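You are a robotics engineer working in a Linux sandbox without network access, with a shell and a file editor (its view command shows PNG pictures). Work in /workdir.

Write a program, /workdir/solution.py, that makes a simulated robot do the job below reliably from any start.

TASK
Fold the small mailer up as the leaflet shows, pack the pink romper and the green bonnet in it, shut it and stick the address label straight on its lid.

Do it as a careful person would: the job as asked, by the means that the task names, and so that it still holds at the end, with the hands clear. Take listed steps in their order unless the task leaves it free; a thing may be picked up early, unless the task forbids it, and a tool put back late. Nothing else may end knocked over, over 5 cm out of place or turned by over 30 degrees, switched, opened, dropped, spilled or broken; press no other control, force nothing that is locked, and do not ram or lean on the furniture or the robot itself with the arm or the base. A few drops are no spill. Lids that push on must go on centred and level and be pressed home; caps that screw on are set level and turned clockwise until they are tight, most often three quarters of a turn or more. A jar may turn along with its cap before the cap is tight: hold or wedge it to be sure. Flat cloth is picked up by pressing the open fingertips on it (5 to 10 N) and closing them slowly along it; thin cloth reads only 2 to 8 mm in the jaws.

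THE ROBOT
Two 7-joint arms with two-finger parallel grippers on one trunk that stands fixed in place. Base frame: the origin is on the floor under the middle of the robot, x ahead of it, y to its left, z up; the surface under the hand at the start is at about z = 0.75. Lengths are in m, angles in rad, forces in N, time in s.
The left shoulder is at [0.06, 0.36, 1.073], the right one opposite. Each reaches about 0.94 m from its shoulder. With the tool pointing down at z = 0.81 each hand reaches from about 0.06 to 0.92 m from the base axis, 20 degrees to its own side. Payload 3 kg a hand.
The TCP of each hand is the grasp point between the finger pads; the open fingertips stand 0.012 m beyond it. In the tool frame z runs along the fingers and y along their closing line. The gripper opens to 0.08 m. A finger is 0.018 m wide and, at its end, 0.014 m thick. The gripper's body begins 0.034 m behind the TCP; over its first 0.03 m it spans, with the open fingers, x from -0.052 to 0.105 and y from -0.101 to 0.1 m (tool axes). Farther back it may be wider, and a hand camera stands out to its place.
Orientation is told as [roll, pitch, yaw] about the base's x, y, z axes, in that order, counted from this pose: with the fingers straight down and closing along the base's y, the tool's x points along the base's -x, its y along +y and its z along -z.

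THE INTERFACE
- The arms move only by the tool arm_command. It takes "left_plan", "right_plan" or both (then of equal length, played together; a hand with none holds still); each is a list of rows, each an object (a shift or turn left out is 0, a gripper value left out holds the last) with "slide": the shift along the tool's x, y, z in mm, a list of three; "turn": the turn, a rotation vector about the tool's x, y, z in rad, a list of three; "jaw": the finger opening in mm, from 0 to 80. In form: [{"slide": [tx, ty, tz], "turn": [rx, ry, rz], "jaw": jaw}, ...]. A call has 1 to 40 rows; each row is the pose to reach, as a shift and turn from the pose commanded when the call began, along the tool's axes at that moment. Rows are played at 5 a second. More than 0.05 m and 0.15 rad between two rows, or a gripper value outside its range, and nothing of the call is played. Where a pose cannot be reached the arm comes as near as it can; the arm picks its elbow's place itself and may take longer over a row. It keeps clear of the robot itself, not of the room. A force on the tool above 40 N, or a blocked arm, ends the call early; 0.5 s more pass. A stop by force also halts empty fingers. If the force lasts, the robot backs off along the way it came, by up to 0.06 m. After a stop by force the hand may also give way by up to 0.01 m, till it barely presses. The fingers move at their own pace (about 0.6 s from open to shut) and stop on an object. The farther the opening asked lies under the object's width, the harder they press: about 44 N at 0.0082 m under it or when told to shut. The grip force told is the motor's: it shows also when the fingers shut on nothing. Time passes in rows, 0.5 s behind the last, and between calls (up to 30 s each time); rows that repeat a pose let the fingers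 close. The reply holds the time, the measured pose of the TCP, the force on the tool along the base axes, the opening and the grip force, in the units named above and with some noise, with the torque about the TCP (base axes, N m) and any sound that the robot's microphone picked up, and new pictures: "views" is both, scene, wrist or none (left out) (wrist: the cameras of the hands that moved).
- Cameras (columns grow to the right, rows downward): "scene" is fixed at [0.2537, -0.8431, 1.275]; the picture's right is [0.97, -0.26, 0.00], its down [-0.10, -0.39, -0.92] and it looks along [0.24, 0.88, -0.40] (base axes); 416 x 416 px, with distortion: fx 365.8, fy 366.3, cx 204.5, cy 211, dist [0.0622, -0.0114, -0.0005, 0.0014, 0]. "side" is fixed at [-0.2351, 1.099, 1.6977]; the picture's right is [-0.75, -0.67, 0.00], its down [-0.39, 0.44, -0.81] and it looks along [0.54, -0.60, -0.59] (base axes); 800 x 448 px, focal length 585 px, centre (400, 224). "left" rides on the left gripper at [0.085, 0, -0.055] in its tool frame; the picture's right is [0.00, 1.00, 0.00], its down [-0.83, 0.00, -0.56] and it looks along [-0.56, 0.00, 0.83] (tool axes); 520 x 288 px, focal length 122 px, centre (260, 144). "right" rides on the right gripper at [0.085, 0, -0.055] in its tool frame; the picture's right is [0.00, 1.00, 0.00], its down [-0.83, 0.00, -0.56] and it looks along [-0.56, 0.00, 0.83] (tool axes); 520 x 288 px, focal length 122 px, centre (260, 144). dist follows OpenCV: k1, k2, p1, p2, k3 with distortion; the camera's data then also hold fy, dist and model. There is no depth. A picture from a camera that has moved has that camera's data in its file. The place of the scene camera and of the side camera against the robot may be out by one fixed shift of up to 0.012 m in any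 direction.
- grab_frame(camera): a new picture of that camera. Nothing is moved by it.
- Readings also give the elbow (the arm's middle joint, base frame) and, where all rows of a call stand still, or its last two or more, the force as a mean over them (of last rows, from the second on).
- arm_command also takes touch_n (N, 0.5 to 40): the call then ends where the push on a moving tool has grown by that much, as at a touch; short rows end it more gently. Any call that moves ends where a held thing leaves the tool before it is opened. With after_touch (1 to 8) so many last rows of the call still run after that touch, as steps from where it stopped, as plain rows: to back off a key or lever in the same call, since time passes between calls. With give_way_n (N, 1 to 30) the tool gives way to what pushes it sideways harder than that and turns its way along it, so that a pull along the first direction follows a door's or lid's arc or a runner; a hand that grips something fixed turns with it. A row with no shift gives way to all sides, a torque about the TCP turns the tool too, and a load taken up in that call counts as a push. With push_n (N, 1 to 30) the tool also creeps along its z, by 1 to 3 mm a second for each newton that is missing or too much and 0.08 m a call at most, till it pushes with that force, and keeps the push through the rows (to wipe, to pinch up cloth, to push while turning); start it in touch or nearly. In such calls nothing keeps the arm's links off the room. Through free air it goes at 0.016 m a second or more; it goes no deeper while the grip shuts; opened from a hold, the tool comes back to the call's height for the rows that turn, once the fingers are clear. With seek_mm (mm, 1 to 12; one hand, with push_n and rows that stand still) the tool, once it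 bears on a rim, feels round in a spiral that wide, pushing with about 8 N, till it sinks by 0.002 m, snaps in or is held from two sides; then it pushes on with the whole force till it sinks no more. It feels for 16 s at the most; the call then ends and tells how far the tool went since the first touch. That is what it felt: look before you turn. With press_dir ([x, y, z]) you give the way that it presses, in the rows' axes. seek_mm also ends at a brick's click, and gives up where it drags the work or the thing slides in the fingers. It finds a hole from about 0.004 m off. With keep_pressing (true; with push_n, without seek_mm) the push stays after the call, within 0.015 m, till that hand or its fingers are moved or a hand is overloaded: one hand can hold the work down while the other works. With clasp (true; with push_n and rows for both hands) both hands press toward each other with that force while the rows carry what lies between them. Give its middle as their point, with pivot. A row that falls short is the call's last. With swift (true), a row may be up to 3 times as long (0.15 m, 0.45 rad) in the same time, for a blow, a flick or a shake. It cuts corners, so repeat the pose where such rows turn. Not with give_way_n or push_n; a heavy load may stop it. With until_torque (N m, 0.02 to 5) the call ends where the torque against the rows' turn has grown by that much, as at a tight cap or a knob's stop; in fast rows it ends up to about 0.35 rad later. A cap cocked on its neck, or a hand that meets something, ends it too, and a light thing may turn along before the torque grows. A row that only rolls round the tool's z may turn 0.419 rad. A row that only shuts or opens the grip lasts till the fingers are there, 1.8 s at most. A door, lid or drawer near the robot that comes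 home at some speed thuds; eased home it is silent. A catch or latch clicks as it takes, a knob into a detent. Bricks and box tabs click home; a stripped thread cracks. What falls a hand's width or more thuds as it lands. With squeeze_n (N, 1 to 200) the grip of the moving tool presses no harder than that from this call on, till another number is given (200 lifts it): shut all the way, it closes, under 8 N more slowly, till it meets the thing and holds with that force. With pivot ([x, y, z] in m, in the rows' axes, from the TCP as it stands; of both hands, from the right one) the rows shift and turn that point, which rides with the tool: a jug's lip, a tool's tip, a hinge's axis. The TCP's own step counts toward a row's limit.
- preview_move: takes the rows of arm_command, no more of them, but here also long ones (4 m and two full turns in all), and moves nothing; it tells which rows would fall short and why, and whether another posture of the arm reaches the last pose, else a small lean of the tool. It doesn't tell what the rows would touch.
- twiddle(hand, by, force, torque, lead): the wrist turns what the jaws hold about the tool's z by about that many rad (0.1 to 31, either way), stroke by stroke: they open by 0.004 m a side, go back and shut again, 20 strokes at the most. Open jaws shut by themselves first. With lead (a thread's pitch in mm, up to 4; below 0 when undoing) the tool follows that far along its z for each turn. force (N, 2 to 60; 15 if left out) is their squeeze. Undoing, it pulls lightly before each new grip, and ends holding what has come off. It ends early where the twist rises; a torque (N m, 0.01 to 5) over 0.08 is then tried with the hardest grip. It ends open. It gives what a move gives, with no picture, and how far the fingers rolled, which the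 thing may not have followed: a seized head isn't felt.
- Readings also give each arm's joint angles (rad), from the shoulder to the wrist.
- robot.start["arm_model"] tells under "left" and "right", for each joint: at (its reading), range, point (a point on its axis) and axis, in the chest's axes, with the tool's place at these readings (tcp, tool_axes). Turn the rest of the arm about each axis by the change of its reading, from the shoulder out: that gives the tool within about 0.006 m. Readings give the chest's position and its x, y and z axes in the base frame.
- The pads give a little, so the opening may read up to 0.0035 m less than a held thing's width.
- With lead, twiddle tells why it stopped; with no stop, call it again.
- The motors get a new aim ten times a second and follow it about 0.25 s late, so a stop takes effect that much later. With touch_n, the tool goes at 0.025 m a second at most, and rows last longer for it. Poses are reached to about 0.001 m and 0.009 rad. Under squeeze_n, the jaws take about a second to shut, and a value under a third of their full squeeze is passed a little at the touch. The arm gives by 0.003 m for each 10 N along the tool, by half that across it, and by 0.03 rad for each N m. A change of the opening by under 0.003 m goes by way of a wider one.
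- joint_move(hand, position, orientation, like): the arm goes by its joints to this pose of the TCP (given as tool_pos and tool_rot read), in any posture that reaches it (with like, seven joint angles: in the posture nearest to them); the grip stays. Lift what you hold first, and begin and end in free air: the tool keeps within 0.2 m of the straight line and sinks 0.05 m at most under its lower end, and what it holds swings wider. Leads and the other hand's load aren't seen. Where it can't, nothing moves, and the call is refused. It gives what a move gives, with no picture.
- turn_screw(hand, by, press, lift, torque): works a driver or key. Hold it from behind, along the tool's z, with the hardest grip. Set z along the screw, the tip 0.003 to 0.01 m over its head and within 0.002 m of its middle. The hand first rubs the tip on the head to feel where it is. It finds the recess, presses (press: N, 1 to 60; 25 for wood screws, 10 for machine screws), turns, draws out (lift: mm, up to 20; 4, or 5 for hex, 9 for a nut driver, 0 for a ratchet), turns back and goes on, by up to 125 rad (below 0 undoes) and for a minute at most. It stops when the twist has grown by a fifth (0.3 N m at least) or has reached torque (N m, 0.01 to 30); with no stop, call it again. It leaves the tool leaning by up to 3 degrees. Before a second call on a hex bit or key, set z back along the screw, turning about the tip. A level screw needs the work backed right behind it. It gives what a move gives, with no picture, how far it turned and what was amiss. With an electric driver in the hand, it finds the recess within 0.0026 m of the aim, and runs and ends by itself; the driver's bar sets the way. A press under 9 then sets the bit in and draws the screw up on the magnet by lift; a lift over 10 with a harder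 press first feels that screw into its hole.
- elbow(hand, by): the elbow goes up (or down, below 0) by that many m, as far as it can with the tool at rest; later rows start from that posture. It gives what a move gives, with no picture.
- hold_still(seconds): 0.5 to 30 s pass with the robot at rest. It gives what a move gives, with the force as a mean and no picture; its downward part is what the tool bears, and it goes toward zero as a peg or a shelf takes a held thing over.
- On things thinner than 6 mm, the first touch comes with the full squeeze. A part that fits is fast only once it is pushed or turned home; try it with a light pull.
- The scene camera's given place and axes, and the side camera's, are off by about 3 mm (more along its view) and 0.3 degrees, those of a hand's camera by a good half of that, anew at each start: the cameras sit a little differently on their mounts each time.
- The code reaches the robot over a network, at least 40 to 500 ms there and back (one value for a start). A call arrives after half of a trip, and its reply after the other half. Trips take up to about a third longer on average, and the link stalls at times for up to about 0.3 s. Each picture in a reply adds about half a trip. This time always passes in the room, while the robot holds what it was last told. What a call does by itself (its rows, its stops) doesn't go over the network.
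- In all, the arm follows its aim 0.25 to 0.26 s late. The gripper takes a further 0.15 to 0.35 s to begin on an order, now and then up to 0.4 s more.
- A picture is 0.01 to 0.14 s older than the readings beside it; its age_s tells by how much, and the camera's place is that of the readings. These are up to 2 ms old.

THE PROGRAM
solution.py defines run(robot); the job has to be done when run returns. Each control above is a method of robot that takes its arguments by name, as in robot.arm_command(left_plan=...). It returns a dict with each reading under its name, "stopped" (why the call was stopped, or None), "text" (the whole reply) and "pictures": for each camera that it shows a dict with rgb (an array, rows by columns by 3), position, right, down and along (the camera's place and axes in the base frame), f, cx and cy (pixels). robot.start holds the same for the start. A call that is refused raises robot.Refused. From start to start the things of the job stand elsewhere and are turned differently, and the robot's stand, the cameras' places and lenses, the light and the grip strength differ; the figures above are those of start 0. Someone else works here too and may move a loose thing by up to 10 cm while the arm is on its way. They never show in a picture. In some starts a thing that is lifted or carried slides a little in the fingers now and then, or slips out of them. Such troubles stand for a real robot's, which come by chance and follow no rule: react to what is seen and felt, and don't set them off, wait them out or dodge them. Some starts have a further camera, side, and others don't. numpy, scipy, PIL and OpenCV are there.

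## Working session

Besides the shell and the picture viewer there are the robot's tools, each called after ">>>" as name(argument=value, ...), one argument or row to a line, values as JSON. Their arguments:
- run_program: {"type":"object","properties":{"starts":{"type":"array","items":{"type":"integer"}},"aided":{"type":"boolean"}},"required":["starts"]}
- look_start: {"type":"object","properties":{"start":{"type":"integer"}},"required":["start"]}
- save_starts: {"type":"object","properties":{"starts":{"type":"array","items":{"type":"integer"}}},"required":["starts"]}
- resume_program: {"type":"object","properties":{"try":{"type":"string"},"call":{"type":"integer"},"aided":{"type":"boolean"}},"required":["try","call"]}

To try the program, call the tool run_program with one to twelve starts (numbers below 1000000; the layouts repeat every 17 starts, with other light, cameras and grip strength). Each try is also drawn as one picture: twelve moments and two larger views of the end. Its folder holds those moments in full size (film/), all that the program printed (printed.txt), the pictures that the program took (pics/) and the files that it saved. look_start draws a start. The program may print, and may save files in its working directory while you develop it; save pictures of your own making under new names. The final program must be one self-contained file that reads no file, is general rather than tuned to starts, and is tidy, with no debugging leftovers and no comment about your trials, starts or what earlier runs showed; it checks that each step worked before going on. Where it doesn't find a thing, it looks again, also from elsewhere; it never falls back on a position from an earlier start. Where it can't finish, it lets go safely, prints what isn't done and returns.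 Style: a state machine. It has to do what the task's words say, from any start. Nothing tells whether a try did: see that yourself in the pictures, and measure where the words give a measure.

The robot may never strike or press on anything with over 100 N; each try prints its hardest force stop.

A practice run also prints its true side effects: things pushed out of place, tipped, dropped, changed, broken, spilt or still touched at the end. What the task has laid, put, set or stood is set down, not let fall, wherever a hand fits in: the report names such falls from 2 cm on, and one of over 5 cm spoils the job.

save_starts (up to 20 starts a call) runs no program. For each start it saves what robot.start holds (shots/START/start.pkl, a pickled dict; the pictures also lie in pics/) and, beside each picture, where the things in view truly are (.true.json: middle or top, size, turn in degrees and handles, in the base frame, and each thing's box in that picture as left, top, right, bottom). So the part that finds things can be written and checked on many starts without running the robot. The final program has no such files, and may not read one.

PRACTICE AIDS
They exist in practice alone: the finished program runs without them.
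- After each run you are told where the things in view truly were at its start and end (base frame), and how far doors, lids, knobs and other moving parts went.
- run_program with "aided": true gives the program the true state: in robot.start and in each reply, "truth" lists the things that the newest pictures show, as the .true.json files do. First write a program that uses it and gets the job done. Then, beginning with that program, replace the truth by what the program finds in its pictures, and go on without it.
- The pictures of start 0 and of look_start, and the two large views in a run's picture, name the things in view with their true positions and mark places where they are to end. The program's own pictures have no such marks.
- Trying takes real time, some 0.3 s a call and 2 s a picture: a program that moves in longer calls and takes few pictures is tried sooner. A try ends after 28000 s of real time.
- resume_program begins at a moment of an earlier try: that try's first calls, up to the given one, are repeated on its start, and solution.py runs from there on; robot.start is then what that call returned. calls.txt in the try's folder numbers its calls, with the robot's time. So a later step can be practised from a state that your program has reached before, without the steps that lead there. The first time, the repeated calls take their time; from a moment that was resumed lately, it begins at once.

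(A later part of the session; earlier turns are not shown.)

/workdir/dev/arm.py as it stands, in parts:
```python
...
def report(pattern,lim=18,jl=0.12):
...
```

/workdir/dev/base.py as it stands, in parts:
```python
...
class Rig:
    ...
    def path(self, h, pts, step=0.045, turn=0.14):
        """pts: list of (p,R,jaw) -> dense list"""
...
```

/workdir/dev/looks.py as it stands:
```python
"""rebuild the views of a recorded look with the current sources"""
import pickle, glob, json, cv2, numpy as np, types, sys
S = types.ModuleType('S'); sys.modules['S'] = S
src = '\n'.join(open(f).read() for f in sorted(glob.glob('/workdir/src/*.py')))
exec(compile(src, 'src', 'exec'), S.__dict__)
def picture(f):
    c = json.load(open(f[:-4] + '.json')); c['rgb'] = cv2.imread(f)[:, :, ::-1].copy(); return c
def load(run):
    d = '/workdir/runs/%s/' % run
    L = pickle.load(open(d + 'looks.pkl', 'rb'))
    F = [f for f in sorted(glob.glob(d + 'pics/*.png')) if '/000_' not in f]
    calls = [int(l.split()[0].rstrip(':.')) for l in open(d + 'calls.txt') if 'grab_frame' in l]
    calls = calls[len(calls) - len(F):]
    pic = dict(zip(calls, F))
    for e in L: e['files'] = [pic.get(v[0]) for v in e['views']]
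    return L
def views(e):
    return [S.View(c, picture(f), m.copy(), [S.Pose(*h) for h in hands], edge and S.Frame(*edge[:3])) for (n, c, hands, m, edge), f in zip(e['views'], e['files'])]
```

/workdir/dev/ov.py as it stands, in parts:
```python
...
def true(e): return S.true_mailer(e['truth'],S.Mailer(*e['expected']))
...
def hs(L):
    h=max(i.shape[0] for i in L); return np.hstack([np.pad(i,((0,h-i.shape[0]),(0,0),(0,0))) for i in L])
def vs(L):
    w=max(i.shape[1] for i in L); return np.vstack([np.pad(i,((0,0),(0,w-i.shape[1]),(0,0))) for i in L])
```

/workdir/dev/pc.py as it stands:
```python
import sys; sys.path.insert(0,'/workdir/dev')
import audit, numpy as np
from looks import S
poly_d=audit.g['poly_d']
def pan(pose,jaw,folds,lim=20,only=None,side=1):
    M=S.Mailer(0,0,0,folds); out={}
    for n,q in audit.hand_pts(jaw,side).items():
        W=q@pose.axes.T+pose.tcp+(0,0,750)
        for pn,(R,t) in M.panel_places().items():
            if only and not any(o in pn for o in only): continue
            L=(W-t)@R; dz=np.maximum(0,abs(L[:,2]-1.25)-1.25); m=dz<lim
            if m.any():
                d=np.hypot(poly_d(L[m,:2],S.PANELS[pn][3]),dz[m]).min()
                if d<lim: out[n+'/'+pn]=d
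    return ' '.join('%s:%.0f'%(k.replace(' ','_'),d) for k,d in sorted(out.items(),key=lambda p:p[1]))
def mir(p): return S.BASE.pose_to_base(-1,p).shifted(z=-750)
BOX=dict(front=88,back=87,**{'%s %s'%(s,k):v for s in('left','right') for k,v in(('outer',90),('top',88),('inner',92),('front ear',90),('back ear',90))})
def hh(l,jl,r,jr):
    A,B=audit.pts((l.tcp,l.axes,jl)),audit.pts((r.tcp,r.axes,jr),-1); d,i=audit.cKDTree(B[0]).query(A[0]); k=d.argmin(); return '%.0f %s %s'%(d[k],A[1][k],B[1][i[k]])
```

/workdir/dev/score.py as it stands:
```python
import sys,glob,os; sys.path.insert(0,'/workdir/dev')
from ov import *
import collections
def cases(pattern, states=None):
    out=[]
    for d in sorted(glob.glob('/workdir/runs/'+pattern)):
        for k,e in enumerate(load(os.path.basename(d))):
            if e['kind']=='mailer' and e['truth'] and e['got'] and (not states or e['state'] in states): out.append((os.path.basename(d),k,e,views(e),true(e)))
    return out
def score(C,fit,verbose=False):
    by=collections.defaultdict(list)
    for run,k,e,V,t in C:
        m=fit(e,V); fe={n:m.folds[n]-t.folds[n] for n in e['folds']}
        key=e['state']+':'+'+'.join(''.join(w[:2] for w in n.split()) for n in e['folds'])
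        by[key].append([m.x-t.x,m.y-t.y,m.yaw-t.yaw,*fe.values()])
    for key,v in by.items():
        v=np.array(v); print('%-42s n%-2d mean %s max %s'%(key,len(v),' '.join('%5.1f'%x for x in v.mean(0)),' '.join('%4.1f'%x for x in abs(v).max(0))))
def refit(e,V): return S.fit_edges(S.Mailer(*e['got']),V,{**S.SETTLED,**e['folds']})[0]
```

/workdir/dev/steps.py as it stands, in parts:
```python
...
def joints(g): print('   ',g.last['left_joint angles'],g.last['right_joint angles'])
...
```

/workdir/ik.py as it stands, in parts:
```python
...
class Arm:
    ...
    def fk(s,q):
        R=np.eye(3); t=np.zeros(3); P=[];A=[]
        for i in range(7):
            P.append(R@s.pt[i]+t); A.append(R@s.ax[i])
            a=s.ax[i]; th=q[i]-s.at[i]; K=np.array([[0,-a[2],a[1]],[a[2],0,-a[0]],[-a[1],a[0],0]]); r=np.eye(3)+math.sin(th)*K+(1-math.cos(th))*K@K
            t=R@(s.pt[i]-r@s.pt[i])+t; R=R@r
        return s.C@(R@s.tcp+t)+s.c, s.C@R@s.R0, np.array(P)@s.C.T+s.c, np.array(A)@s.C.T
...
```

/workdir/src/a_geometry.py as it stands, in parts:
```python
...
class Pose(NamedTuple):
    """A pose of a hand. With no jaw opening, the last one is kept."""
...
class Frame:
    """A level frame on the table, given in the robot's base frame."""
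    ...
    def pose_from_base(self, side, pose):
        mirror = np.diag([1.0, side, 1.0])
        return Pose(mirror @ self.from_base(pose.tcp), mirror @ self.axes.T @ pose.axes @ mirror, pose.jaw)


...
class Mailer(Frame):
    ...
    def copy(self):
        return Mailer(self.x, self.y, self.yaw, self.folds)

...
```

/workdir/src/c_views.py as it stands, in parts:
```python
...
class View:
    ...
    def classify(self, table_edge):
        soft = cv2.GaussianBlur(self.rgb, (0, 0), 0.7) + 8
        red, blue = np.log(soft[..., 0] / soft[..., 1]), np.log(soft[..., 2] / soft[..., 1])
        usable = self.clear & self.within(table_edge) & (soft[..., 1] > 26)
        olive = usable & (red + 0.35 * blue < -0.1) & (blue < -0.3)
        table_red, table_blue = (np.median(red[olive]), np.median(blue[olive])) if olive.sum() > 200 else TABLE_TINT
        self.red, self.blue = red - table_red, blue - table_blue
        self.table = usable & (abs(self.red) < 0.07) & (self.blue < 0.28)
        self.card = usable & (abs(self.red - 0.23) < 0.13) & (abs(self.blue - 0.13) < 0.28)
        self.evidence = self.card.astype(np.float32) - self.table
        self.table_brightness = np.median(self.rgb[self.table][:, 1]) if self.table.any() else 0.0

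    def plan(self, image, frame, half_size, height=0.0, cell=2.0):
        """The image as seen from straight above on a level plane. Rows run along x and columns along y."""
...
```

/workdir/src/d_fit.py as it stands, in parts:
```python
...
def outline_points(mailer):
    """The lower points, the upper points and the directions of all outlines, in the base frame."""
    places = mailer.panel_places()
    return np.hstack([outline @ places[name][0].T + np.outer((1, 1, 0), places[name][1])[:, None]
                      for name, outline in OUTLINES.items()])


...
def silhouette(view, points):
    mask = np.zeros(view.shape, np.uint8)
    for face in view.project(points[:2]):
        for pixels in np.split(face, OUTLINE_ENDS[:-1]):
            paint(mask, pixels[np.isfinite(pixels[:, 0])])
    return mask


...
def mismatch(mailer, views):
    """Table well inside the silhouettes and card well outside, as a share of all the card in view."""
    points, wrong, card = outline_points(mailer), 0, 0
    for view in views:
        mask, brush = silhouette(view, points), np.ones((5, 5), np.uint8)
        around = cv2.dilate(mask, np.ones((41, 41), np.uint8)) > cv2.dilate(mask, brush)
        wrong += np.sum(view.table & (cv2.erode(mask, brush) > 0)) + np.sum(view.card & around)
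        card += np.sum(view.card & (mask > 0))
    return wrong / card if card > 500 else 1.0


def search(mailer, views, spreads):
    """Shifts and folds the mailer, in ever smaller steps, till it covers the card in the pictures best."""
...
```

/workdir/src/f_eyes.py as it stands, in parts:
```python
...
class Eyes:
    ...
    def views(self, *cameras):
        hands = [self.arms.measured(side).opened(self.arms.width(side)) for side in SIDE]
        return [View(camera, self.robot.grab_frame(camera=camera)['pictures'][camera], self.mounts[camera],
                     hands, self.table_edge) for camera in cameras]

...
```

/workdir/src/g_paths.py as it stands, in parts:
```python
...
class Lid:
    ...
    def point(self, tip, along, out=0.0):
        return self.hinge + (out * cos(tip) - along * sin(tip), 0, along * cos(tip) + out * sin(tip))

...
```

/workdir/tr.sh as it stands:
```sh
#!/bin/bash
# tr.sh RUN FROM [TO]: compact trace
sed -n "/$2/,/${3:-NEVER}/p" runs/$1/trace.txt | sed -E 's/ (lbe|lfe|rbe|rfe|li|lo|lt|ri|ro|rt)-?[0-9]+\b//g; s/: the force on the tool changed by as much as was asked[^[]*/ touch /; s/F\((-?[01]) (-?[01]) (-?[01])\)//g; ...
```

```bash
cd /workdir && W=260 ./tr.sh 072_start36 "== pick_label" "== rub_label" | sed -E 's/(ba|fr|lw|rw|tu|LID)[0-9]+ //g'; grep -B1 TROUBLE runs/072_start37/trace.txt | sed -E 's/\[[a-z].*box/[box/' | cut -c1-300
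```

```text
== pick_label call 326 t=794 wall 1701
327 t797 park:1044 joint_move r(-38.9 -245.8 258.4)w0.1  [box(556 53 0) y1 t0 lab(356 -254 75) y-6 t0]
328 t799 seek_label:1563  R(59.3 30.3 229.3)w0.1
   LABEL got [-21.   22.6  -6.5] true ([-21.1, 22.6, 75.0], -6.0, 0)
330 t803 seek_label:1567  R(50.2 1.2 150.4)w0.1  [box(556 53 0) y1 t0 lab(356 -254 75) y-6 t0]
   LABEL got [-0.2 -0.2  0. ] true ([-0.1, -0.0, 75.0], 0.5, 0)
332 t805 pick_label:1578 joint_move r(168.3 -27.1 288.0)w0.1  [box(556 53 0) y1 t0 lab(356 -254 75) y-6 t0]
333 t0 pick_label:1583 preview_move right hand would fall short: row 4 (row 4: joint 4 at its end (1 is at the shoulder); short by 0.05 m and 0.105 rad; another posture of the arm reaches the last pose)
334 t0 pick_label:1583 preview_move right hand would fall short: row 1, 2, 3, 4 (row 1: joint 4 at its end (1 is at the shoulder); short by 0.04 m and 0.175 rad; another posture of the arm reaches the last pose)
335 t0 pick_label:1583 preview_move every row is in reach
336 t809 pick_label:1587  R(-31.1 -45.2 102.5)w34.1
   LABEL got [0.4 1.4 0. ] true ([0.1, 0.2, 75.0], 0.5, 0)
338 t811 pick_label:1591  R(-31.6 -7.2 74.6)w34.1  [box(556 53 0) y1 t0 lab(356 -254 75) y-6 t0]
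339 t813 pick_label:1592  R(-31.4 -9.8 76.5)F(-3 -1 -5)w24.7  [box(556 53 0) y1 t0 lab(356 -254 76) y-6 t0]
340 t815 pick_label:1593  R(-30.6 -11.5 110.0)w0.3  [box(556 53 0) y1 t0 lab(357 -252 97) y-1 t41]
341 t817 pick_label:1594  R(-30.3 -10.8 174.5)w0.3  [box(556 53 0) y1 t0 lab(356 -255 158) y0 t54]
== lay_label call 341 t=817 wall 1730
342 t819 lay_label:1622  L(38.7 137.5 133.8)w0.0  [box(556 53 0) y1 t0 lab(356 -254 158) y0 t54]
343 t822 lay_label:1623  R(-32.3 -0.6 172.1)w0.3  [box(556 53 0) y1 t0 lab(553 62 156) y8 t53]
344 t823 lay_label:1625  R(-29.3 -2.9 119.0)w0.3  [box(556 53 0) y1 t0 lab(556 60 103) y7 t53]
   LABEL got [-3.4 -0.   3.5] true ([-2.0, -0.9, -1.4], 6.0, 53)
346 t825 lay_label:1625  R(-27.8 -1.9 117.2)w0.3  [box(556 53 0) y1 t0 lab(558 61 103) y2 t53]
   LABEL got [-0.  -0.4  0.5] true ([0.8, -1.2, -1.2], 0.7, 53)
348 t828 lay_label:1632  R(-28.6 0.2 99.1)w0.3  [box(556 53 0) y1 t0 lab(558 66 87) y1 t45]
349 t830 lay_label:1633  R(-28.1 11.4 108.6)w30.2  [box(555 53 0) y1 t0 lab(558 66 88) y1 t45]
350 t832 lay_label:1634  R(-28.9 -4.6 78.9)w30.2 | right hand out of reach, approached as far as the arm can: row 8 (row 8: the arm would meet the other arm; short by 0.002 m and 0.052 rad)  [box(555 52 0) y1 t0 lab(558 44 79) y0 t18]
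!! TROUBLE a hand could not reach its place
351 t834 clear_hands:1681  L(60.9 140.8 231.5)w0.0  [box(555 52 0) y1 t0 lab(558 45 79) y0 t19]
352 t836 clear_hands:1681  R(-22.4 -7.0 230.2)w30.2  [box(555 52 0) y1 t0 lab(564 32 213) y93 t90]
353 t839 park:1044 joint_move r(-39.3 -246.0 258.1)w30.2  [box(555 52 0) y1 t0 lab(545 -211 235) y108 t97]
354 t841 park:1044 joint_move l(-28.9 220.9 258.3)w0.0  [lbe89 box(555 52 0) y1 t0 lab(545 -209 234) y97 t93]
355 t843 lfa:1051  L(-19.6 190.1 213.1)w0.0 R(-21.1 -189.3 215.8)w0.5  [lbe89 box(555 52 0) y1 t0 lab(547 -136 183) y91 t90]
   LOOK 356 0.4s err(-1.5 0.8 0.4) mis 0.000/0.000 LID+2  true(555.0 52.3 1.1) box(555 52 0) y1 t0
== lay_label call 358 t=843 wall 1783
359 t846 lay_label:1622  L(41.5 138.0 133.7)w0.0  [box(555 52 0) y1 t0 lab(547 -136 183) y91 t90]
360 t848 lay_label:1623  R(-28.3 0.2 172.1)w0.5  [box(555 52 0) y1 t0 lab(546 69 150) y44 t52]
361 t849 lay_label:1625  R(-26.8 -0.0 119.8)w0.5  [box(555 52 0) y1 t0 lab(548 72 100) y44 t49]
   LABEL got [-10.  12.  28.] true ([-9.7, 9.2, 4.6], 42.6, 49)
363 t852 lay_label:1625  R(-30.7 0.4 116.0)w0.5  [box(555 52 0) y1 t0 lab(555 61 104) y5 t51]
   LABEL got [-1.6 -0.8  2. ] true ([-0.3, -1.6, -0.8], 3.5, 51)
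365 t854 lay_label:1625  R(-29.7 2.1 115.2)w0.5  [box(555 52 0) y1 t0 lab(556 62 104) y2 t50]
   LABEL got [-0.4 -0.  -0.5] true ([0.8, -0.9, -0.8], 0.6, 50)
367 t856 lay_label:1632  R(-29.3 2.6 96.0)w0.5  [box(555 52 0) y1 t0 lab(556 67 88) y3 t50]
368 t858 lay_label:1633  R(-28.4 13.9 104.9)w30.2  [box(555 52 0) y1 t0 lab(557 66 87) y2 t44]
369 t862 lay_label:1634  R(-30.1 -3.3 77.8)w30.2  [box(555 52 0) y1 t0 lab(550 70 81) y15 t32]
370 t863 lay_label:1636  R(-29.3 -4.7 69.9)w30.2 STOP stopped in row 5 (right hand) touch [box(555 52 0) y1 t0 lab(552 69 74) y14 t12]
371 t865 lay_label:1638  R(-28.4 -4.6 69.2)F(-1 -0 8)w30.2  [box(555 52 0) y1 t0 lab(553 69 72) y14 t4]
372 t868 lay_label:1640  R(-28.5 -22.6 70.6)F(-1 2 7)w69.7  [box(556 56 0) y1 t0 lab(553 70 66) y14 t3]
373 t870 lay_label:1642  R(-27.2 -54.1 165.9)w69.6  [lbe89 box(555 56 0) y1 t0 lab(553 69 66) y14 t3]
== rub_label call 373 t=870 wall 1848
180 t467 raise_flap:1333  L(-18.4 209.3 132.6)F(-0 -0 -1)w0.0 R(-53.7 -74.0 42.4)F(-0 0 -1)w2.7 | left hand out of reach, approached as far as the arm can: row 2 (row 2: joint 5, 6 at its end (1 is at the shoulder); short by 0.004 m and 0.07 rad)  [box(553 -111 12) y0 t5]
!! TROUBLE a hand could not reach its place
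--
330 t794 shut:1532  L(33.6 26.2 245.2)F(-0 0 0)w46.0 r(-63.2 -114.1 80.0)F(-6 -1 23)w77.3 | left hand out of reach, approached as far as the arm can: row 14 (row 14: the arm is stretched; short by 0.023 m and 0.0 rad)  [box(564 -118 0) y-7 t0]
!! TROUBLE a hand could not reach its place
--
344 t826 shut:1532  L(30.4 25.1 239.2)F(0 -1 0)w46.2 r(-66.0 -114.6 80.1)F(-6 -1 23)w77.5 | left hand out of reach, approached as far as the arm can: row 14 (row 14: the arm is stretched; short by 0.02 m and 0.0 rad)  [box(566 -120 0) y-6 t0]
!! TROUBLE a hand could not reach its place
--
358 t857 shut:1532  L(30.4 28.5 245.2)F(1 0 -1)w45.6 r(-66.6 -113.9 80.4)F(-9 -1 23)w77.1 | left hand out of reach, approached as far as the arm can: row 14 (row 14: the arm is stretched; short by 0.026 m and 0.0 rad)  [box(567 -122 1) y-5 t0]
!! TROUBLE a hand could not reach its place
```

```bash
cd /workdir && python3 - <<'E'
import re
def show(run,a,b,hand=0):
    T={l.split()[0]:l for l in open(f'runs/{run}/trace.txt') if l[0].isdigit()}
    for l in open(f'runs/{run}/joints.txt'):
        n=l.split()[0]
        if a<=int(n)<=b:
            v=[eval(x) for x in re.findall(r'\[.*?\]',l)]; print(n,T[n].split()[2],' '.join('%5.2f'%x for x in v[2*hand]),[round(1000*x) for x in v[2*hand+1]], (re.search(r'box\([^)]*\) y\S+',T[n]) or [''])[0])
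show('072_start37',164,190)
E
W=200 ./tr.sh 072_start34 "== raise_front" "TROUBLE" | head -14; python3 -c "import sys; sys.path.insert(0,'dev'); import arm; arm.report('072*',lim=20)" | cut -c1-200
```

```text
164 park:1044  0.29 -0.08  0.11  2.31  0.01  0.92  0.39 [109, 338, 1395] box(555 -108 1) y0
165 fold_ears:1308  0.43  0.46  0.17  2.33 -0.57  0.28  1.13 [253, 257, 1320] box(555 -108 1) y0
166 fold_ears:1309  0.43  0.58  0.22  2.08 -0.50  0.42  1.05 [272, 241, 1293] box(556 -109 1) y0
167 fold_ears:1310  0.43  0.58  0.22  2.08 -0.50  0.42  1.05 [272, 241, 1293] box(555 -108 1) y1
168 fold_ears:1311  0.24  0.29  0.32  2.24 -0.32  0.53  0.81 [213, 297, 1353] box(555 -108 1) y0
169 fold_ears:1313 -0.39  1.06  0.95  1.83  1.90  0.10 -0.26 [361, 409, 1183] box(555 -109 1) y0
170 fold_ears:1314 -0.30  0.94  0.86  1.93  2.26  0.21 -0.49 [351, 385, 1219] box(556 -110 1) y-1
171 fold_ears:1315 -0.30  0.94  0.86  1.93  2.26  0.21 -0.49 [351, 385, 1219] box(556 -110 1) y0
172 fold_ears:1316 -0.76  0.78  1.24  2.22  2.01  0.09 -0.24 [288, 471, 1278] box(555 -109 1) y0
173 fold_ears:1317  0.45  0.81  0.28  1.66  2.24 -0.55 -1.61 [306, 215, 1232] box(555 -109 1) y0
174 fold_ears:1318  0.65  0.87  0.13  1.51  2.46 -0.58 -1.71 [288, 172, 1213] box(557 -110 1) y-1
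175 fold_ears:1319  0.65  0.87  0.13  1.51  2.46 -0.57 -1.70 [288, 174, 1213] box(556 -110 0) y-1
176 fold_ears:1320  0.56  0.50  0.15  1.87  2.54 -0.56 -1.81 [244, 231, 1311] box(554 -109 1) y0
180 raise_flap:1333  0.52  0.50  0.08  1.80  2.85 -0.58 -1.98 [252, 241, 1310] box(553 -111 12) y0
181 clear_hands:1681  0.53  0.46  0.08  1.84  2.85 -0.57 -1.97 [245, 248, 1317] 
182 let_go_wall:1069  0.52  0.46  0.08  1.84  2.85 -0.57 -1.97 [245, 248, 1317] box(554 -109 0) y0
183 let_go_wall:1070  0.52  0.46  0.08  1.84  2.85 -0.57 -1.97 [245, 248, 1317] box(554 -109 0) y0
184 clear_hands:1681  0.52  0.46  0.08  1.84  2.85 -0.57 -1.97 [245, 248, 1317] box(554 -109 0) y0
185 clear_hands:1681  0.52  0.42  0.09  1.87  2.84 -0.57 -1.97 [236, 250, 1332] 
186 park:1044  0.23 -0.09  0.17  2.31  0.02  0.92  0.39 [111, 337, 1394] box(554 -109 0) y0
187 park:1044  0.23 -0.08  0.17  2.31  0.02  0.92  0.39 [111, 337, 1394] box(554 -109 0) y0
188 look_from_above:1051  0.27  0.41  0.21  1.74  0.14  1.48  0.43 [248, 290, 1329] box(554 -109 0) y0
== raise_front call 36 t=51 wall 95
37 t54 raise_front:1190  L(21.0 47.0 33.1)w79.8 R(-130.0 -106.5 6.7)w79.9
38 t56 raise_front:1192  L(7.5 46.1 9.7)w79.8  [ba29 fr1 box(302 101 3) y0 t3]
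39 t58 raise_front:1193  L(7.5 46.2 7.4)F(4 4 15)w79.8  [ba28 fr1 box(302 101 0) y0 t0]
40 t60 raise_front:1194  L(7.5 46.2 7.3)F(3 5 24)w79.8  [ba28 fr1 box(302 100 0) y0 t0]
   LOOK 41 0.7s  true(302.2 100.4 0.1) ba28 fr1 box(302 100 0) y0 t0
!! TROUBLE the mailer does not look as it should
== raise_front call 52 t=77 wall 136
53 t82 raise_front:1190  L(18.8 42.8 32.6)w79.5 R(-132.0 -106.3 10.9)w79.7  [ba28 fr1 box(309 100 24) y0 t29]
54 t84 raise_front:1192  L(6.1 46.1 8.1)F(-0 1 2)w79.4  [ba28 fr1 box(302 100 0) y0 t0]
55 t86 raise_front:1193  L(6.4 46.4 7.6)F(-2 4 23)w79.6  [ba28 fr1 box(302 101 0) y0 t0]
56 t87 raise_front:1194  L(6.4 46.4 7.6)F(0 4 22)w79.5
   LOOK 57 0.7s err(-0.8 -0.6 -0.2) mis 0.055/0.030   true(302.4 100.8 0.2) ba28 fr1 box(302 101 0) y0 t0
60 t90 touch_front_edge:1147  l(6.2 45.9 7.6)F(1 4 23)w79.5 R(-121.7 -106.8 -15.3)w79.7
ARM raise_back:1242 34:13R 41:12R 44:15R
ARM raise_back:1244 34:17R 37:20R 41:14R 44:18R
ARM raise_back:1245 34:17R 37:20R 41:15R 44:19R
ARM crease_back:1171 36:19R 37:16L 39:10L 40:9L 44:13R 49:11L
ARM fold_ears:1318 37:16f
ARM fold_ears:1319 37:16f
JOINT slide_blank:1142 34:L4:0.10 44:L4:0.10
JOINT raise_front:1206 34:R4:0.04 41:R4:0.00 42:L4:0.00 43:L1:0.01 44:R4:0.03 48:L4:0.00
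JOINT raise_front:1207 34:R4:0.05 41:R4:0.00 42:L4:0.00 43:L1:0.01 44:R4:0.03 48:L4:0.00
JOINT raise_front:1208 34:R4:0.05 41:R4:0.00 42:L4:0.00 43:L1:0.01 44:R4:0.03 48:L4:0.00
JOINT push_in:1219 34:R7:0.05 41:R7:0.09 42:L7:0.06 44:R7:0.05 48:L7:0.08
JOINT pick_label:1587 34:R4:0.04 44:R4:0.11
JOINT pick_label:1591 34:R4:0.02 44:R4:0.08
JOINT pick_label:1592 34:R4:0.02 44:R4:0.08
JOINT pick_label:1593 34:R4:0.00 44:R4:0.04
JOINT pick_label:1594 34:R4:0.00 36:R4:0.04 44:R4:0.00 48:R4:0.09
JOINT lay_label:1622 34:R4:0.00 36:R4:0.04 44:R4:0.00 48:R4:0.09
JOINT raise_front:1205 36:R1:0.10 37:L1:0.10 41:R4:0.09 42:L4:0.08 45:R1:0.10 48:L4:0.08
JOINT fold_ears:1317 37:L6:0.03
JOINT fold_ears:1318 37:L6:-0.00
JOINT fold_ears:1319 37:L6:0.00
JOINT fold_ears:1320 37:L6:0.02
JOINT raise_flap:1333 37:L6:-0.00
JOINT clear_hands:1681 37:L6:0.00 37:L6:0.00 37:L6:0.00
JOINT let_go_wall:1069 37:L6:0.00
JOINT let_go_wall:1070 37:L6:0.00
JOINT crease_back:1161 39:L7:0.00 40:L7:0.03 49:L7:0.06
JOINT crease_back:1163 39:L7:0.00 40:L7:0.03 49:L7:0.06
JOINT crease_back:1164 39:L7:0.00 40:L7:0.03 49:L7:0.06
JOINT touch_front_edge:1147 39:L7:0.05 40:L7:-0.01 49:L7:0.04
JOINT crease_back:1169 41:R4:0.11 42:L4:0.11 48:L4:0.10
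JOINT crease_back:1172 41:R4:0.08 42:L4:0.08 48:L4:0.08
JOINT crease_back:1173 41:R4:0.08 42:L4:0.08 48:L4:0.08
JOINT crease_back:1174 41:R4:0.08 42:L4:0.08 48:L4:0.08
JOINT park:1044 41:R4:0.00 42:L4:0.00 43:L1:0.01 48:L4:0.00
```

```bash
cd /workdir && cat dev/ov.py | head -40; grep -h "LOOK" runs/072*/trace.txt | awk '{for(i=1;i<=NF;i++) if($i=="mis"){split($(i+1),a,"/"); if(a[1]>0.03) print}}' | sed -E 's/ (lbe|lfe|rbe|rfe|li|lo|lt|ri|ro|rt)-?[0-9]+\b//g' | cut -c1-150
```

```text
import sys; sys.path.insert(0,'/workdir/dev')
from looks import *
import re
H={}; exec(re.search(r"TRUE_NAME = .*?\ndef folds_text",open('/workdir/dev/harness.py').read(),re.S)[0].rsplit('\ndef folds_text')[0],S.__dict__)
def true(e): return S.true_mailer(e['truth'],S.Mailer(*e['expected']))
def overlay(v,M,k=4,pad=25,marks=None):
    P=S.outline_points(M); px=v.project(P[:2]).reshape(-1,2); ok=np.isfinite(px[:,0]); lo=np.maximum(0,px[ok].min(0)-pad).astype(int); hi=np.minimum(v.shape[::-1],px[ok].max(0)+pad).astype(int)
    im=cv2.resize(np.clip(v.rgb[lo[1]:hi[1],lo[0]:hi[0]]*1.3,0,255).astype(np.uint8),None,fx=k,fy=k,interpolation=cv2.INTER_CUBIC)
    for p in px[ok]: cv2.circle(im,tuple(((p-lo)*k).astype(int)),0,(0,255,255),-1)
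    for p in S.edge_matches(v,P,3)[2]: cv2.circle(im,tuple(((p-lo)*k).astype(int)),1,(255,0,0),-1)
    return im
def hs(L):
    h=max(i.shape[0] for i in L); return np.hstack([np.pad(i,((0,h-i.shape[0]),(0,0),(0,0))) for i in L])
def vs(L):
    w=max(i.shape[1] for i in L); return np.vstack([np.pad(i,((0,0),(0,w-i.shape[1]),(0,0))) for i in L])
   LOOK 34 1.1s err(-0.7 -0.5 0.0) mis 0.057/0.057 fl+0 ba+1  true(303.1 100.8 0.0) ba30 fr1 box(310 101 26) y0 t31
   LOOK 57 0.7s err(-0.8 -0.6 -0.2) mis 0.055/0.030   true(302.4 100.8 0.2) ba28 fr1 box(302 101 0) y0 t0
   LOOK 34 0.7s err(-0.6 -0.4 0.0) mis 0.056/0.056 fl+1 ba+1  true(351.9 97.8 0.2) ba30 fr1 box(358 98 25) y0 t30
   LOOK 34 1.1s err(-0.3 0.0 0.2) mis 0.069/0.069 fl+0 ba+1  true(352.9 -99.6 -0.3) ba30 fr1 box(360 -100 26) y0 t31
   LOOK 41 0.8s err(-1.0 0.4 0.1) mis 0.072/0.071   true(352.4 -99.6 -0.3) ba28 fr1 box(352 -100 0) y0 t0
   LOOK 21 0.5s err(0.5 0.3 -0.0) mis 0.037/0.037   true(500.7 -100.3 0.1)  box(501 -100 1) y0 t0
   LOOK 34 0.9s err(-0.9 -0.4 -0.2) mis 0.084/0.085 fl+0 ba+1  true(500.1 -100.4 0.3) ba30 fr1 box(507 -100 25) y0 t30
   LOOK 41 0.9s err(-0.5 -1.4 0.0) mis 0.078/0.079   true(498.8 -100.2 0.0) ba28 fr1 box(499 -100 0) y0 t0
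   LOOK 56 1.2s err(-1.1 -0.1 -0.2) mis 0.068/0.061 fl+3  true(501.8 -100.0 -0.3) fr82 box(507 -100 24) y0 t28
   LOOK 63 1.1s err(-0.3 -0.2 0.1) mis 0.044/0.044 fr+1 ba+1  true(501.4 -100.3 -0.8) ba28 fr82 box(501 -100 1) y-1 t0
   LOOK 77 1.5s err(-0.9 -0.9 -0.2) mis 0.035/0.035 fr-2 ba+1  true(500.0 -100.0 -1.0) tu2 box(500 -100 0) y-1 t0
   LOOK 105 1.8s err(1.0 0.2 0.1) mis 0.038/0.031 ba-1 rfe+3 rbe+2  true(557.7 -68.8 -0.1) ba75 fr77 box(558 -69 1) y0 t0
   LOOK 168 1.4s err(1.3 -0.4 -0.4) mis 0.043/0.042 ba+2 lfe+7  true(554.6 -99.4 0.3) ba91 fr83 box(555 -99 1) y0 t0
   LOOK 175 0.7s err(0.3 -1.6 -0.3) mis 0.048/0.055 lo+1  true(556.1 -100.0 0.0) fr83 box(556 -100 1) y0 t0
   LOOK 34 1.1s err(-0.7 -0.6 0.1) mis 0.077/0.077 fl+1 ba+1  true(551.3 -50.2 0.0) ba31 fr1 box(558 -50 26) y0 t31
   LOOK 41 0.7s err(-0.7 -1.3 0.0) mis 0.061/0.063   true(550.2 -50.2 0.0) ba29 fr1 box(550 -50 0) y0 t0
   LOOK 56 1.1s err(-2.0 -1.1 0.0) mis 0.042/0.041 fl+4  true(551.3 -49.3 -0.5) fr82 box(557 -49 24) y-1 t28
   LOOK 34 1.2s err(-0.6 0.7 -0.1) mis 0.058/0.058 fl+0 ba+1  true(350.7 49.2 0.2) ba30 fr1 LID1 box(358 49 26) y0 t31
   LOOK 34 1.2s err(-0.6 -0.4 0.2) mis 0.088/0.088 fl+1 ba+2  true(350.5 -49.2 -0.2) ba31 fr1 LID1 box(357 -49 26) y0 t31
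   LOOK 41 0.8s err(-0.5 -0.5 0.2) mis 0.059/0.061   true(349.4 -49.2 -0.2) ba29 fr1 box(349 -49 0) y0 t0
   LOOK 56 1.0s err(-2.2 -0.5 0.1) mis 0.059/0.058 fl+3  true(350.8 -48.5 -0.6) fr82 box(357 -49 24) y-1 t29
   LOOK 66 1.0s err(-2.1 -0.3 0.0) mis 0.044/0.045 fl+3  true(501.5 -50.0 -0.3) fr82 box(508 -50 24) y0 t29
   LOOK 34 1.2s err(-0.8 -0.2 0.3) mis 0.081/0.082 fl+1 ba+2  true(451.1 -48.8 -0.2) ba30 fr1 LID1 box(458 -49 25) y0 t30
   LOOK 41 0.8s err(-0.8 -1.5 -0.0) mis 0.058/0.059   true(449.8 -48.2 0.0) ba28 fr1 box(450 -48 0) y0 t0
   LOOK 56 1.2s err(-1.7 0.5 -0.1) mis 0.064/0.064 fl+3  true(451.5 -47.6 -0.6) fr82 box(457 -48 24) y-1 t28
   LOOK 66 1.0s err(-2.0 0.1 0.0) mis 0.070/0.069 fl+3  true(503.3 -48.3 -0.5) fr82 box(509 -48 24) y-1 t28
   LOOK 34 1.0s err(-0.9 -0.2 -0.0) mis 0.055/0.056 fl+1 ba+2  true(302.9 99.0 0.0) ba31 fr1 box(310 99 26) y0 t31
   LOOK 41 0.7s err(-0.6 0.6 -0.2) mis 0.034/0.033   true(301.4 99.0 0.2) ba28 fr1 box(301 99 0) y0 t0
   LOOK 34 0.8s err(-1.2 0.9 -0.0) mis 0.059/0.059 fl-0 ba+1  true(350.9 101.4 -0.3) ba30 fr1 LID1 box(358 101 26) y0 t31
   LOOK 34 1.0s err(-1.2 0.2 0.1) mis 0.053/0.054 fl+1 ba+1  true(350.9 -50.0 -0.2) ba30 fr1 box(357 -50 26) y0 t30
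   LOOK 41 0.7s err(-1.1 -0.5 -0.0) mis 0.070/0.075   true(349.6 -49.4 -0.3) ba28 fr1 box(350 -49 0) y0 t0
   LOOK 185 0.9s err(0.3 -2.1 -0.2) mis 0.056/0.043 lo+6  true(555.8 -87.3 -0.0) fr83 box(556 -87 4) y0 t2
   LOOK 34 1.0s err(-1.3 -0.7 -0.1) mis 0.054/0.055 fl+1 ba+2  true(549.7 -49.0 -0.2) ba31 fr1 LID1 box(557 -49 26) y0 t31
   LOOK 41 0.6s err(-0.8 -0.7 -0.1) mis 0.053/0.054   true(548.6 -49.0 -0.2) ba29 fr1 box(549 -49 0) y0 t0
   LOOK 174 0.7s err(0.8 -0.2 0.4) mis 0.034/0.033 lo+1  true(559.6 -53.7 0.3) fr83 box(560 -54 1) y0 t0
```

```bash
cd /workdir && cat > /tmp/mm.py <<'E'
import sys; sys.path.insert(0,'/workdir/dev')
from ov import *
rows=[]
for run,n in [a.split(':') for a in sys.argv[1:]]:
    e=[e for e in load(run) if e['views'][0][0]==int(n)][0]; V=views(e); t=true(e); P=S.outline_points(t); ims=[]
    for v in V:
        mask=S.silhouette(v,P); b=np.ones((5,5),np.uint8); around=cv2.dilate(mask,np.ones((41,41),np.uint8))>cv2.dilate(mask,b)
        im=np.clip(v.rgb*1.3,0,255).astype(np.uint8).copy(); a=v.table&(cv2.erode(mask,b)>0); c=v.card&around
        im[a]=(0,0,255); im[c]=(255,0,0); ims.append(im); print(run,v.camera,a.sum(),c.sum(),(v.card&(mask>0)).sum())
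    rows.append(hs(ims))
cv2.imwrite('/workdir/v/mm.png',vs(rows)[:,:,::-1])
E
python3 /tmp/mm.py 072_start42:34 072_start34:41 072_start39:41
```

```text
072_start42 left 0 3538 4265
072_start42 right 0 187 57428
072_start42 scene 0 2304 6727
072_start34 left 5368 155 65629
072_start34 right 3 2556 899
072_start34 scene 0 31 2798
072_start39 left 0 5255 5554
072_start39 right 0 31 82882
072_start39 scene 0 2311 7271
```

View /workdir/v/mm.png

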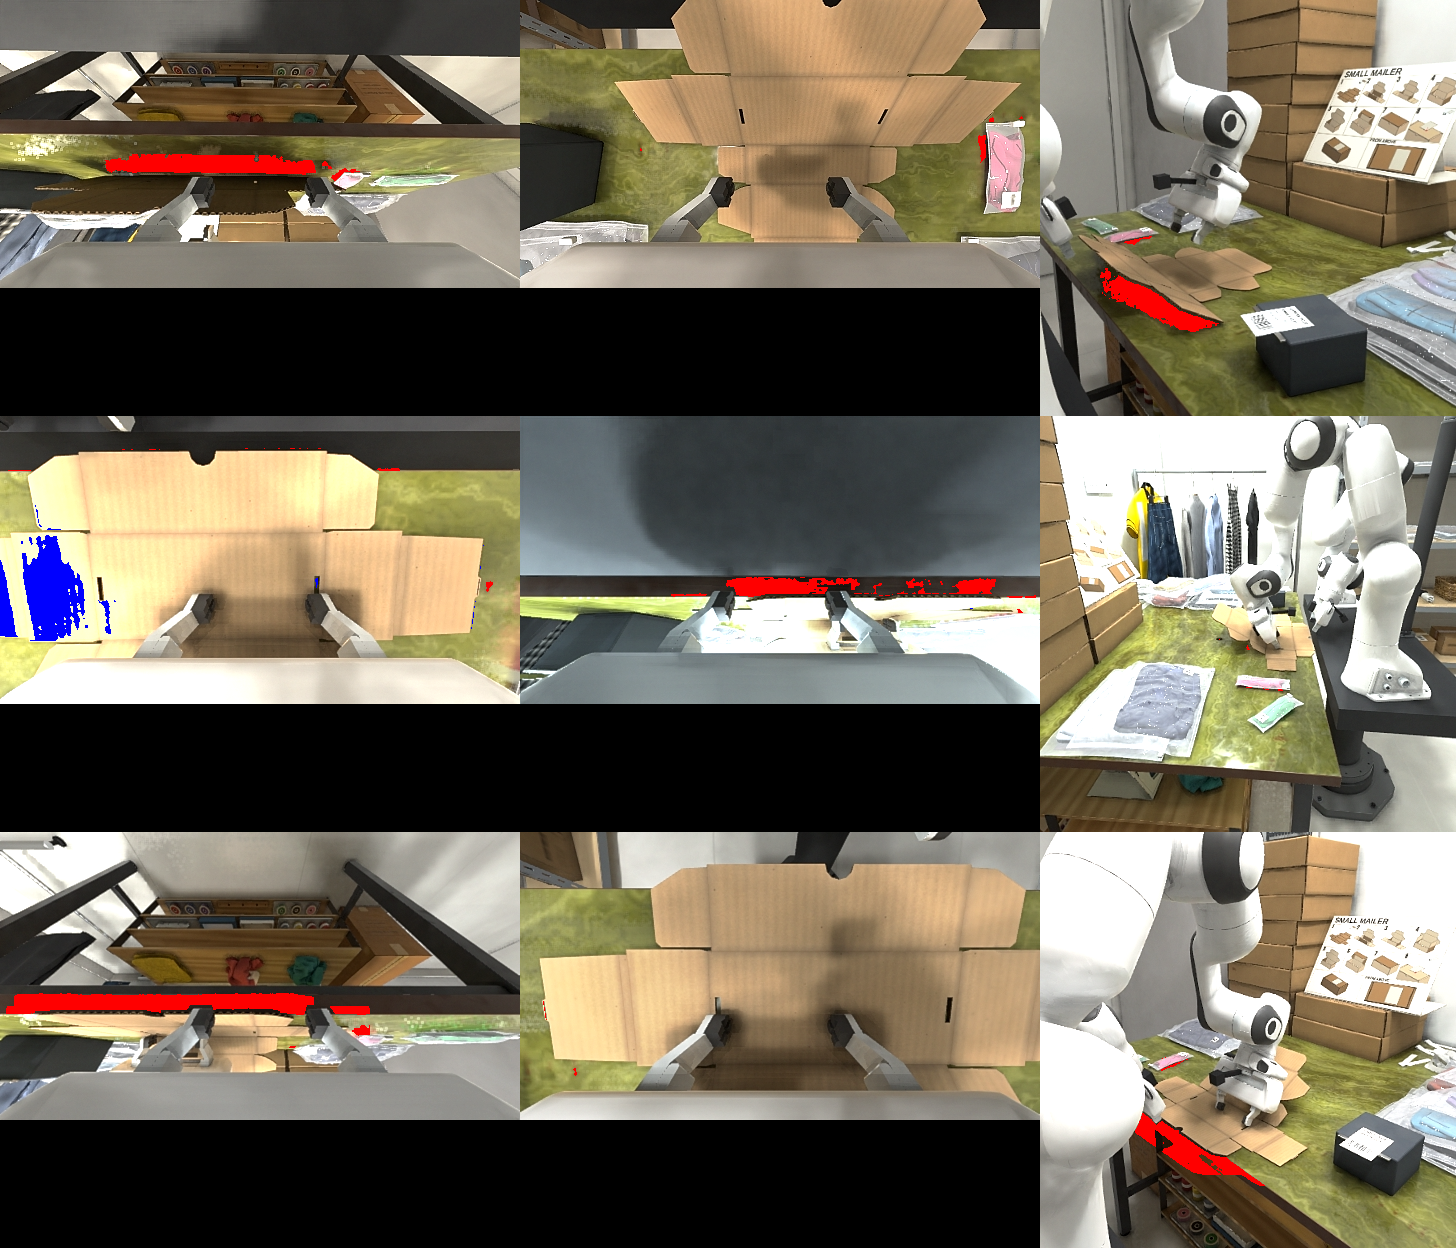

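```bash
cd /workdir && cat > /tmp/mis.py <<'E'
import sys; sys.path.insert(0,'/workdir/dev')
from score import *
by=collections.defaultdict(list)
for run,k,e,V,t in cases('072*'):
    o=t.copy(); o.y+=20; p=t.copy(); p.x+=20
    m=refit(e,V)
    by[e['state']+':'+'+'.join(''.join(w[:2] for w in n.split()) for n in e['folds'])].append((S.mismatch(m,V),S.mismatch(o,V),S.mismatch(p,V),np.hypot(m.x-t.x,m.y-t.y)))
for k,v in by.items():
    v=np.array(v); print('%-42s n%-2d fit max %.3f | y20 min %.3f x20 min %.3f | err %.1f'%(k,len(v),v[:,0].max(),v[:,1].min(),v[:,2].min(),v[:,3].max()))
E
python3 /tmp/mis.py > /tmp/mis0.txt; python3 - <<'E'
def sub(f,a,b,n=1):
    s=open('/workdir/src/'+f).read(); assert s.count(a)==n,(f,a,s.count(a)); open('/workdir/src/'+f,'w').write(s.replace(a,b))
sub('c_views.py','''(abs(self.red) < 0.07) & (self.blue < 0.28)''','''(abs(self.red) < 0.07) & (self.blue < 0.28) & (soft[..., 0] < 225)''')
sub('c_views.py','''        self.table_brightness = np.median(self.rgb[self.table][:, 1]) if self.table.any() else 0.0
''','''        self.table_brightness = np.median(self.rgb[self.table][:, 1]) if self.table.any() else 0.0
        self.lit_card = self.card & (self.rgb[..., 1] > 0.75 * self.table_brightness)
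''')
sub('d_fit.py','np.sum(view.card & around)','np.sum(view.lit_card & around)')
sub('d_fit.py','Table well inside the silhouettes and card well outside','Table well inside the silhouettes and lit card well outside')
E
python3 /tmp/mis.py > /tmp/mis1.txt; paste -d'\n' /tmp/mis0.txt /tmp/mis1.txt | awk 'NR%2==1{printf "%s", $0} NR%2==0{$1="";$2=""; print "  => " $0}' | sed 's/ \+/ /g'
```

```text
overhang: n24 fit max 0.037 | y20 min 0.077 x20 min 0.120 | err 1.2 => 
crease_back:fl+ba n12 fit max 0.088 | y20 min 0.114 x20 min 0.194 | err 1.5 => 
raise_front:fl+fr n1 fit max 0.004 | y20 min 0.060 x20 min 0.183 | err 1.6 => 
raise_front: n12 fit max 0.078 | y20 min 0.081 x20 min 0.192 | err 2.0 => 
raise_front:fl n12 fit max 0.068 | y20 min 0.056 x20 min 0.187 | err 2.6 => 
push_in:fl n9 fit max 0.070 | y20 min 0.038 x20 min 0.202 | err 3.2 => 
raise_back:fr+ba n24 fit max 0.044 | y20 min 0.034 x20 min 0.148 | err 2.2 => 
fold_right:ba n12 fit max 0.022 | y20 min 0.118 x20 min 0.168 | err 2.1 => 
fold_right:ba+rifrea+ribaea n12 fit max 0.038 | y20 min 0.113 x20 min 0.216 | err 2.0 => 
fold_right:riou n12 fit max 0.023 | y20 min 0.159 x20 min 0.192 | err 1.3 => 
fold_right:fr+ba+riou n12 fit max 0.010 | y20 min 0.073 x20 min 0.244 | err 5.5 => 
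fold_left:ba n13 fit max 0.022 | y20 min 0.135 x20 min 0.166 | err 3.9 => 
fold_left:ba+lefrea+lebaea n12 fit max 0.044 | y20 min 0.109 x20 min 0.195 | err 2.4 => 
fold_left:leou n12 fit max 0.057 | y20 min 0.233 x20 min 0.240 | err 6.2 => 
fold_left:fr+ba+leou n12 fit max 0.009 | y20 min 0.067 x20 min 0.126 | err 2.9 => 
pack_romper:fr+ba n12 fit max 0.011 | y20 min 0.101 x20 min 0.210 | err 2.2 => 
pack_bonnet:fr+ba n12 fit max 0.011 | y20 min 0.108 x20 min 0.209 | err 2.3 => 
crease_flaps:fr+ba+li n12 fit max 0.010 | y20 min 0.075 x20 min 0.161 | err 2.0 => 
crease_flaps:ba+li+tu+lewi n12 fit max 0.011 | y20 min 0.080 x20 min 0.262 | err 2.0 => 
crease_right_wing:ba+li+tu+riwi n12 fit max 0.015 | y20 min 0.081 x20 min 0.369 | err 1.7 => 
shut:fr+li n11 fit max 0.019 | y20 min 0.097 x20 min 0.261 | err 3.4 => 
rub_label:li n22 fit max 0.023 | y20 min 0.119 x20 min 0.323 | err 3.5 => 
lay_label:li n1 fit max 0.000 | y20 min 0.106 x20 min 0.308 | err 1.7 => 
fold_left:fr+ba+lefrea+lebaea+leou+leto+lein n1 fit max 0.002 | y20 min 0.084 x20 min 0.265 | err 1.3 => 
shut:li+tu n2 fit max 0.007 | y20 min 0.099 x20 min 0.316 | err 1.6 => bash: 12559 Killed                     python3 /tmp/mis.py > /tmp/mis1.txt
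```

```bash
cd /workdir && grep -n "lit_card\|soft\[..., 0\] < " src/*.py && sed -i "s/^for run,k,e,V,t in cases('072\*'):/for run,k,e,V,t in (c for d in sorted(glob.glob('\/workdir\/runs\/072*')) for c in cases(os.path.basename(d))):/" /tmp/mis.py && python3 /tmp/mis.py | sed 's/ \+/ /g'
```

```text
src/c_views.py:93:        self.table = usable & (abs(self.red) < 0.07) & (self.blue < 0.28) & (soft[..., 0] < 225)
src/c_views.py:97:        self.lit_card = self.card & (self.rgb[..., 1] > 0.75 * self.table_brightness)
src/d_fit.py:59:        wrong += np.sum(view.table & (cv2.erode(mask, brush) > 0)) + np.sum(view.lit_card & around)
overhang: n24 fit max 0.001 | y20 min 0.074 x20 min 0.119 | err 1.2
crease_back:fl+ba n12 fit max 0.004 | y20 min 0.056 x20 min 0.129 | err 1.5
raise_front:fl+fr n1 fit max 0.000 | y20 min 0.056 x20 min 0.162 | err 1.6
raise_front: n12 fit max 0.030 | y20 min 0.062 x20 min 0.161 | err 2.0
raise_front:fl n12 fit max 0.001 | y20 min 0.039 x20 min 0.115 | err 2.6
push_in:fl n9 fit max 0.011 | y20 min 0.032 x20 min 0.160 | err 3.2
raise_back:fr+ba n24 fit max 0.006 | y20 min 0.024 x20 min 0.092 | err 2.2
fold_right:ba n12 fit max 0.004 | y20 min 0.111 x20 min 0.143 | err 2.1
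fold_right:ba+rifrea+ribaea n12 fit max 0.004 | y20 min 0.105 x20 min 0.141 | err 2.0
fold_right:riou n12 fit max 0.005 | y20 min 0.121 x20 min 0.154 | err 1.3
fold_right:fr+ba+riou n12 fit max 0.002 | y20 min 0.028 x20 min 0.114 | err 5.5
fold_left:ba n13 fit max 0.003 | y20 min 0.026 x20 min 0.114 | err 3.9
fold_left:ba+lefrea+lebaea n12 fit max 0.003 | y20 min 0.028 x20 min 0.085 | err 2.4
fold_left:leou n12 fit max 0.052 | y20 min 0.143 x20 min 0.167 | err 6.2
fold_left:fr+ba+leou n12 fit max 0.002 | y20 min 0.033 x20 min 0.048 | err 2.9
pack_romper:fr+ba n12 fit max 0.002 | y20 min 0.043 x20 min 0.076 | err 2.2
pack_bonnet:fr+ba n12 fit max 0.002 | y20 min 0.050 x20 min 0.070 | err 2.3
crease_flaps:fr+ba+li n12 fit max 0.003 | y20 min 0.040 x20 min 0.054 | err 2.0
crease_flaps:ba+li+tu+lewi n12 fit max 0.010 | y20 min 0.046 x20 min 0.170 | err 2.0
crease_right_wing:ba+li+tu+riwi n12 fit max 0.003 | y20 min 0.043 x20 min 0.251 | err 1.7
shut:fr+li n11 fit max 0.005 | y20 min 0.057 x20 min 0.187 | err 3.4
rub_label:li n22 fit max 0.004 | y20 min 0.072 x20 min 0.216 | err 3.5
lay_label:li n1 fit max 0.000 | y20 min 0.068 x20 min 0.237 | err 1.7
fold_left:fr+ba+lefrea+lebaea+leou+leto+lein n1 fit max 0.000 | y20 min 0.041 x20 min 0.118 | err 1.3
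shut:li+tu n2 fit max 0.005 | y20 min 0.060 x20 min 0.219 | err 1.6
```

```bash
cd /workdir && cat > /tmp/jp.py <<'E'
import sys,re,glob,os; sys.path.insert(0,'/workdir/dev')
import arm, numpy as np
from pc import *
for d in sorted(glob.glob('/workdir/runs/072*'))[:12]:
    st=None; T={}
    for l in open(d+'/trace.txt'):
        if l.startswith('=='): st=l.split()[1]
        if l[0].isdigit(): T[l.split()[0]]=(st,l)
    J={l.split()[0]:[eval(x) for x in re.findall(r'\[.*?\]',l)] for l in open(d+'/joints.txt')}
    for state,hand,side in (('fold_right',1,-1),('fold_left',0,1)):
        ks=[n for n in T if T[n][0]==state and 'fold_ears:1316' in T[n][1]][:1]
        for n in ks:
            park=[m for m in T if int(m)<int(n) and 'joint_move' in T[m][1]][-1]
            bx=[re.search(r'box\((\S+) (\S+)',T[m][1]) for m in T if int(m)<=int(n)]; b=[m for m in bx if m][-1]; B=S.Frame(float(b[1]),float(b[2]))
            q0,q1=np.array(J[n][2*hand]),np.array(J[park][2*hand]); out=[]
            for s in np.linspace(0,1,7):
                p,R,_,_=arm.ARM[side].fk(q0+s*(q1-q0)); P=B.pose_from_base(side,S.Pose(p*1000,R)); 
                out.append('(%d %d %d)%s'%(*P.point(),pan(P,0,dict(front=80,back=88,**{'left front ear':82,'left back ear':50}),lim=35)[:24]))
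            print(os.path.basename(d)[-2:],state[5],b[2],' '.join(out[:6]))
E
python3 /tmp/jp.py | cut -c1-200
```

```text
34 r 85 (9 193 139) (7 185 155) (-2 182 171) (-15 186 188) (-28 202 206) (-35 228 228)
34 l 55 (10 193 137) (-4 182 153) (-18 178 169) (-29 181 186) (-36 190 205) (-37 204 229)
36 r 87 (11 191 141) (8 185 155) (-1 182 170) (-14 187 186) (-27 202 204) (-35 228 227)
36 l 54 (4 191 137) (-9 180 154) (-23 177 169) (-33 180 186) (-40 190 206) (-40 205 229)
37 r -81 (12 191 137) (-1 182 151) (-15 179 166) (-26 183 184) (-33 192 204) (-36 205 228)
37 l -109 (10 192 138) (18 187 121) (15 182 125) (4 183 143) (-10 197 171) (-25 228 209)
39 r -69 (11 192 139) (-2 182 153) (-15 179 167) (-27 182 184) (-35 191 204) (-38 204 227)
39 l -99 (8 188 139) (8 183 148) (0 181 161) (-12 186 178) (-24 202 199) (-32 230 224)
40 r -21 (9 192 139) (-4 179 156) (-18 174 171) (-30 177 188) (-38 187 206) (-40 202 229)
40 l -50 (9 191 137) (2 182 152) (-8 178 167) (-21 182 184) (-31 195 203) (-36 216 227)
41 r 69 (10 190 139) (5 182 154) (-5 179 169) (-18 184 186) (-29 199 204) (-35 223 228)
41 l 4 (10 191 137) (0 180 153) (-13 174 168) (-25 175 185) (-34 184 204) (-38 199 228)
42 r -27 (11 190 138) (-2 179 155) (-16 175 171) (-28 177 188) (-35 187 207) (-38 202 230)
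42 l -80 (7 192 136) (4 184 152) (-5 180 168) (-17 185 185) (-29 200 203) (-35 225 227)
43 r -20 (11 189 139) (-1 177 156) (-15 172 172) (-28 175 189) (-36 184 208) (-38 199 230)
43 l -48 (10 189 138) (3 180 153) (-7 176 169) (-20 180 186) (-30 193 205) (-35 215 228)
44 r 87 (11 191 139) (7 185 152) (-2 182 167) (-15 187 184) (-27 202 203) (-34 228 227)
44 l 54 (9 190 139) (-5 179 155) (-19 176 170) (-31 179 187) (-38 189 206) (-39 202 229)
45 r 85 (10 191 140) (8 184 155) (-1 180 171) (-14 184 187) (-27 200 205) (-35 226 227)
45 l 54 (6 191 135) (-7 180 152) (-20 176 168) (-31 179 185) (-38 188 205) (-40 203 229)
48 r -34 (10 189 140) (-2 177 157) (-16 173 172) (-28 176 189) (-36 185 207) (-38 200 230)
48 l -89 (12 190 137) (9 183 152) (0 181 168) (-14 186 185) (-26 202 204) (-34 228 227)
49 r -19 (12 190 139) (-1 178 156) (-15 173 172) (-28 176 189) (-36 186 207) (-39 201 230)
49 l -53 (6 192 138) (0 183 153) (-9 178 169) (-21 182 186) (-32 195 205) (-37 217 228)
```

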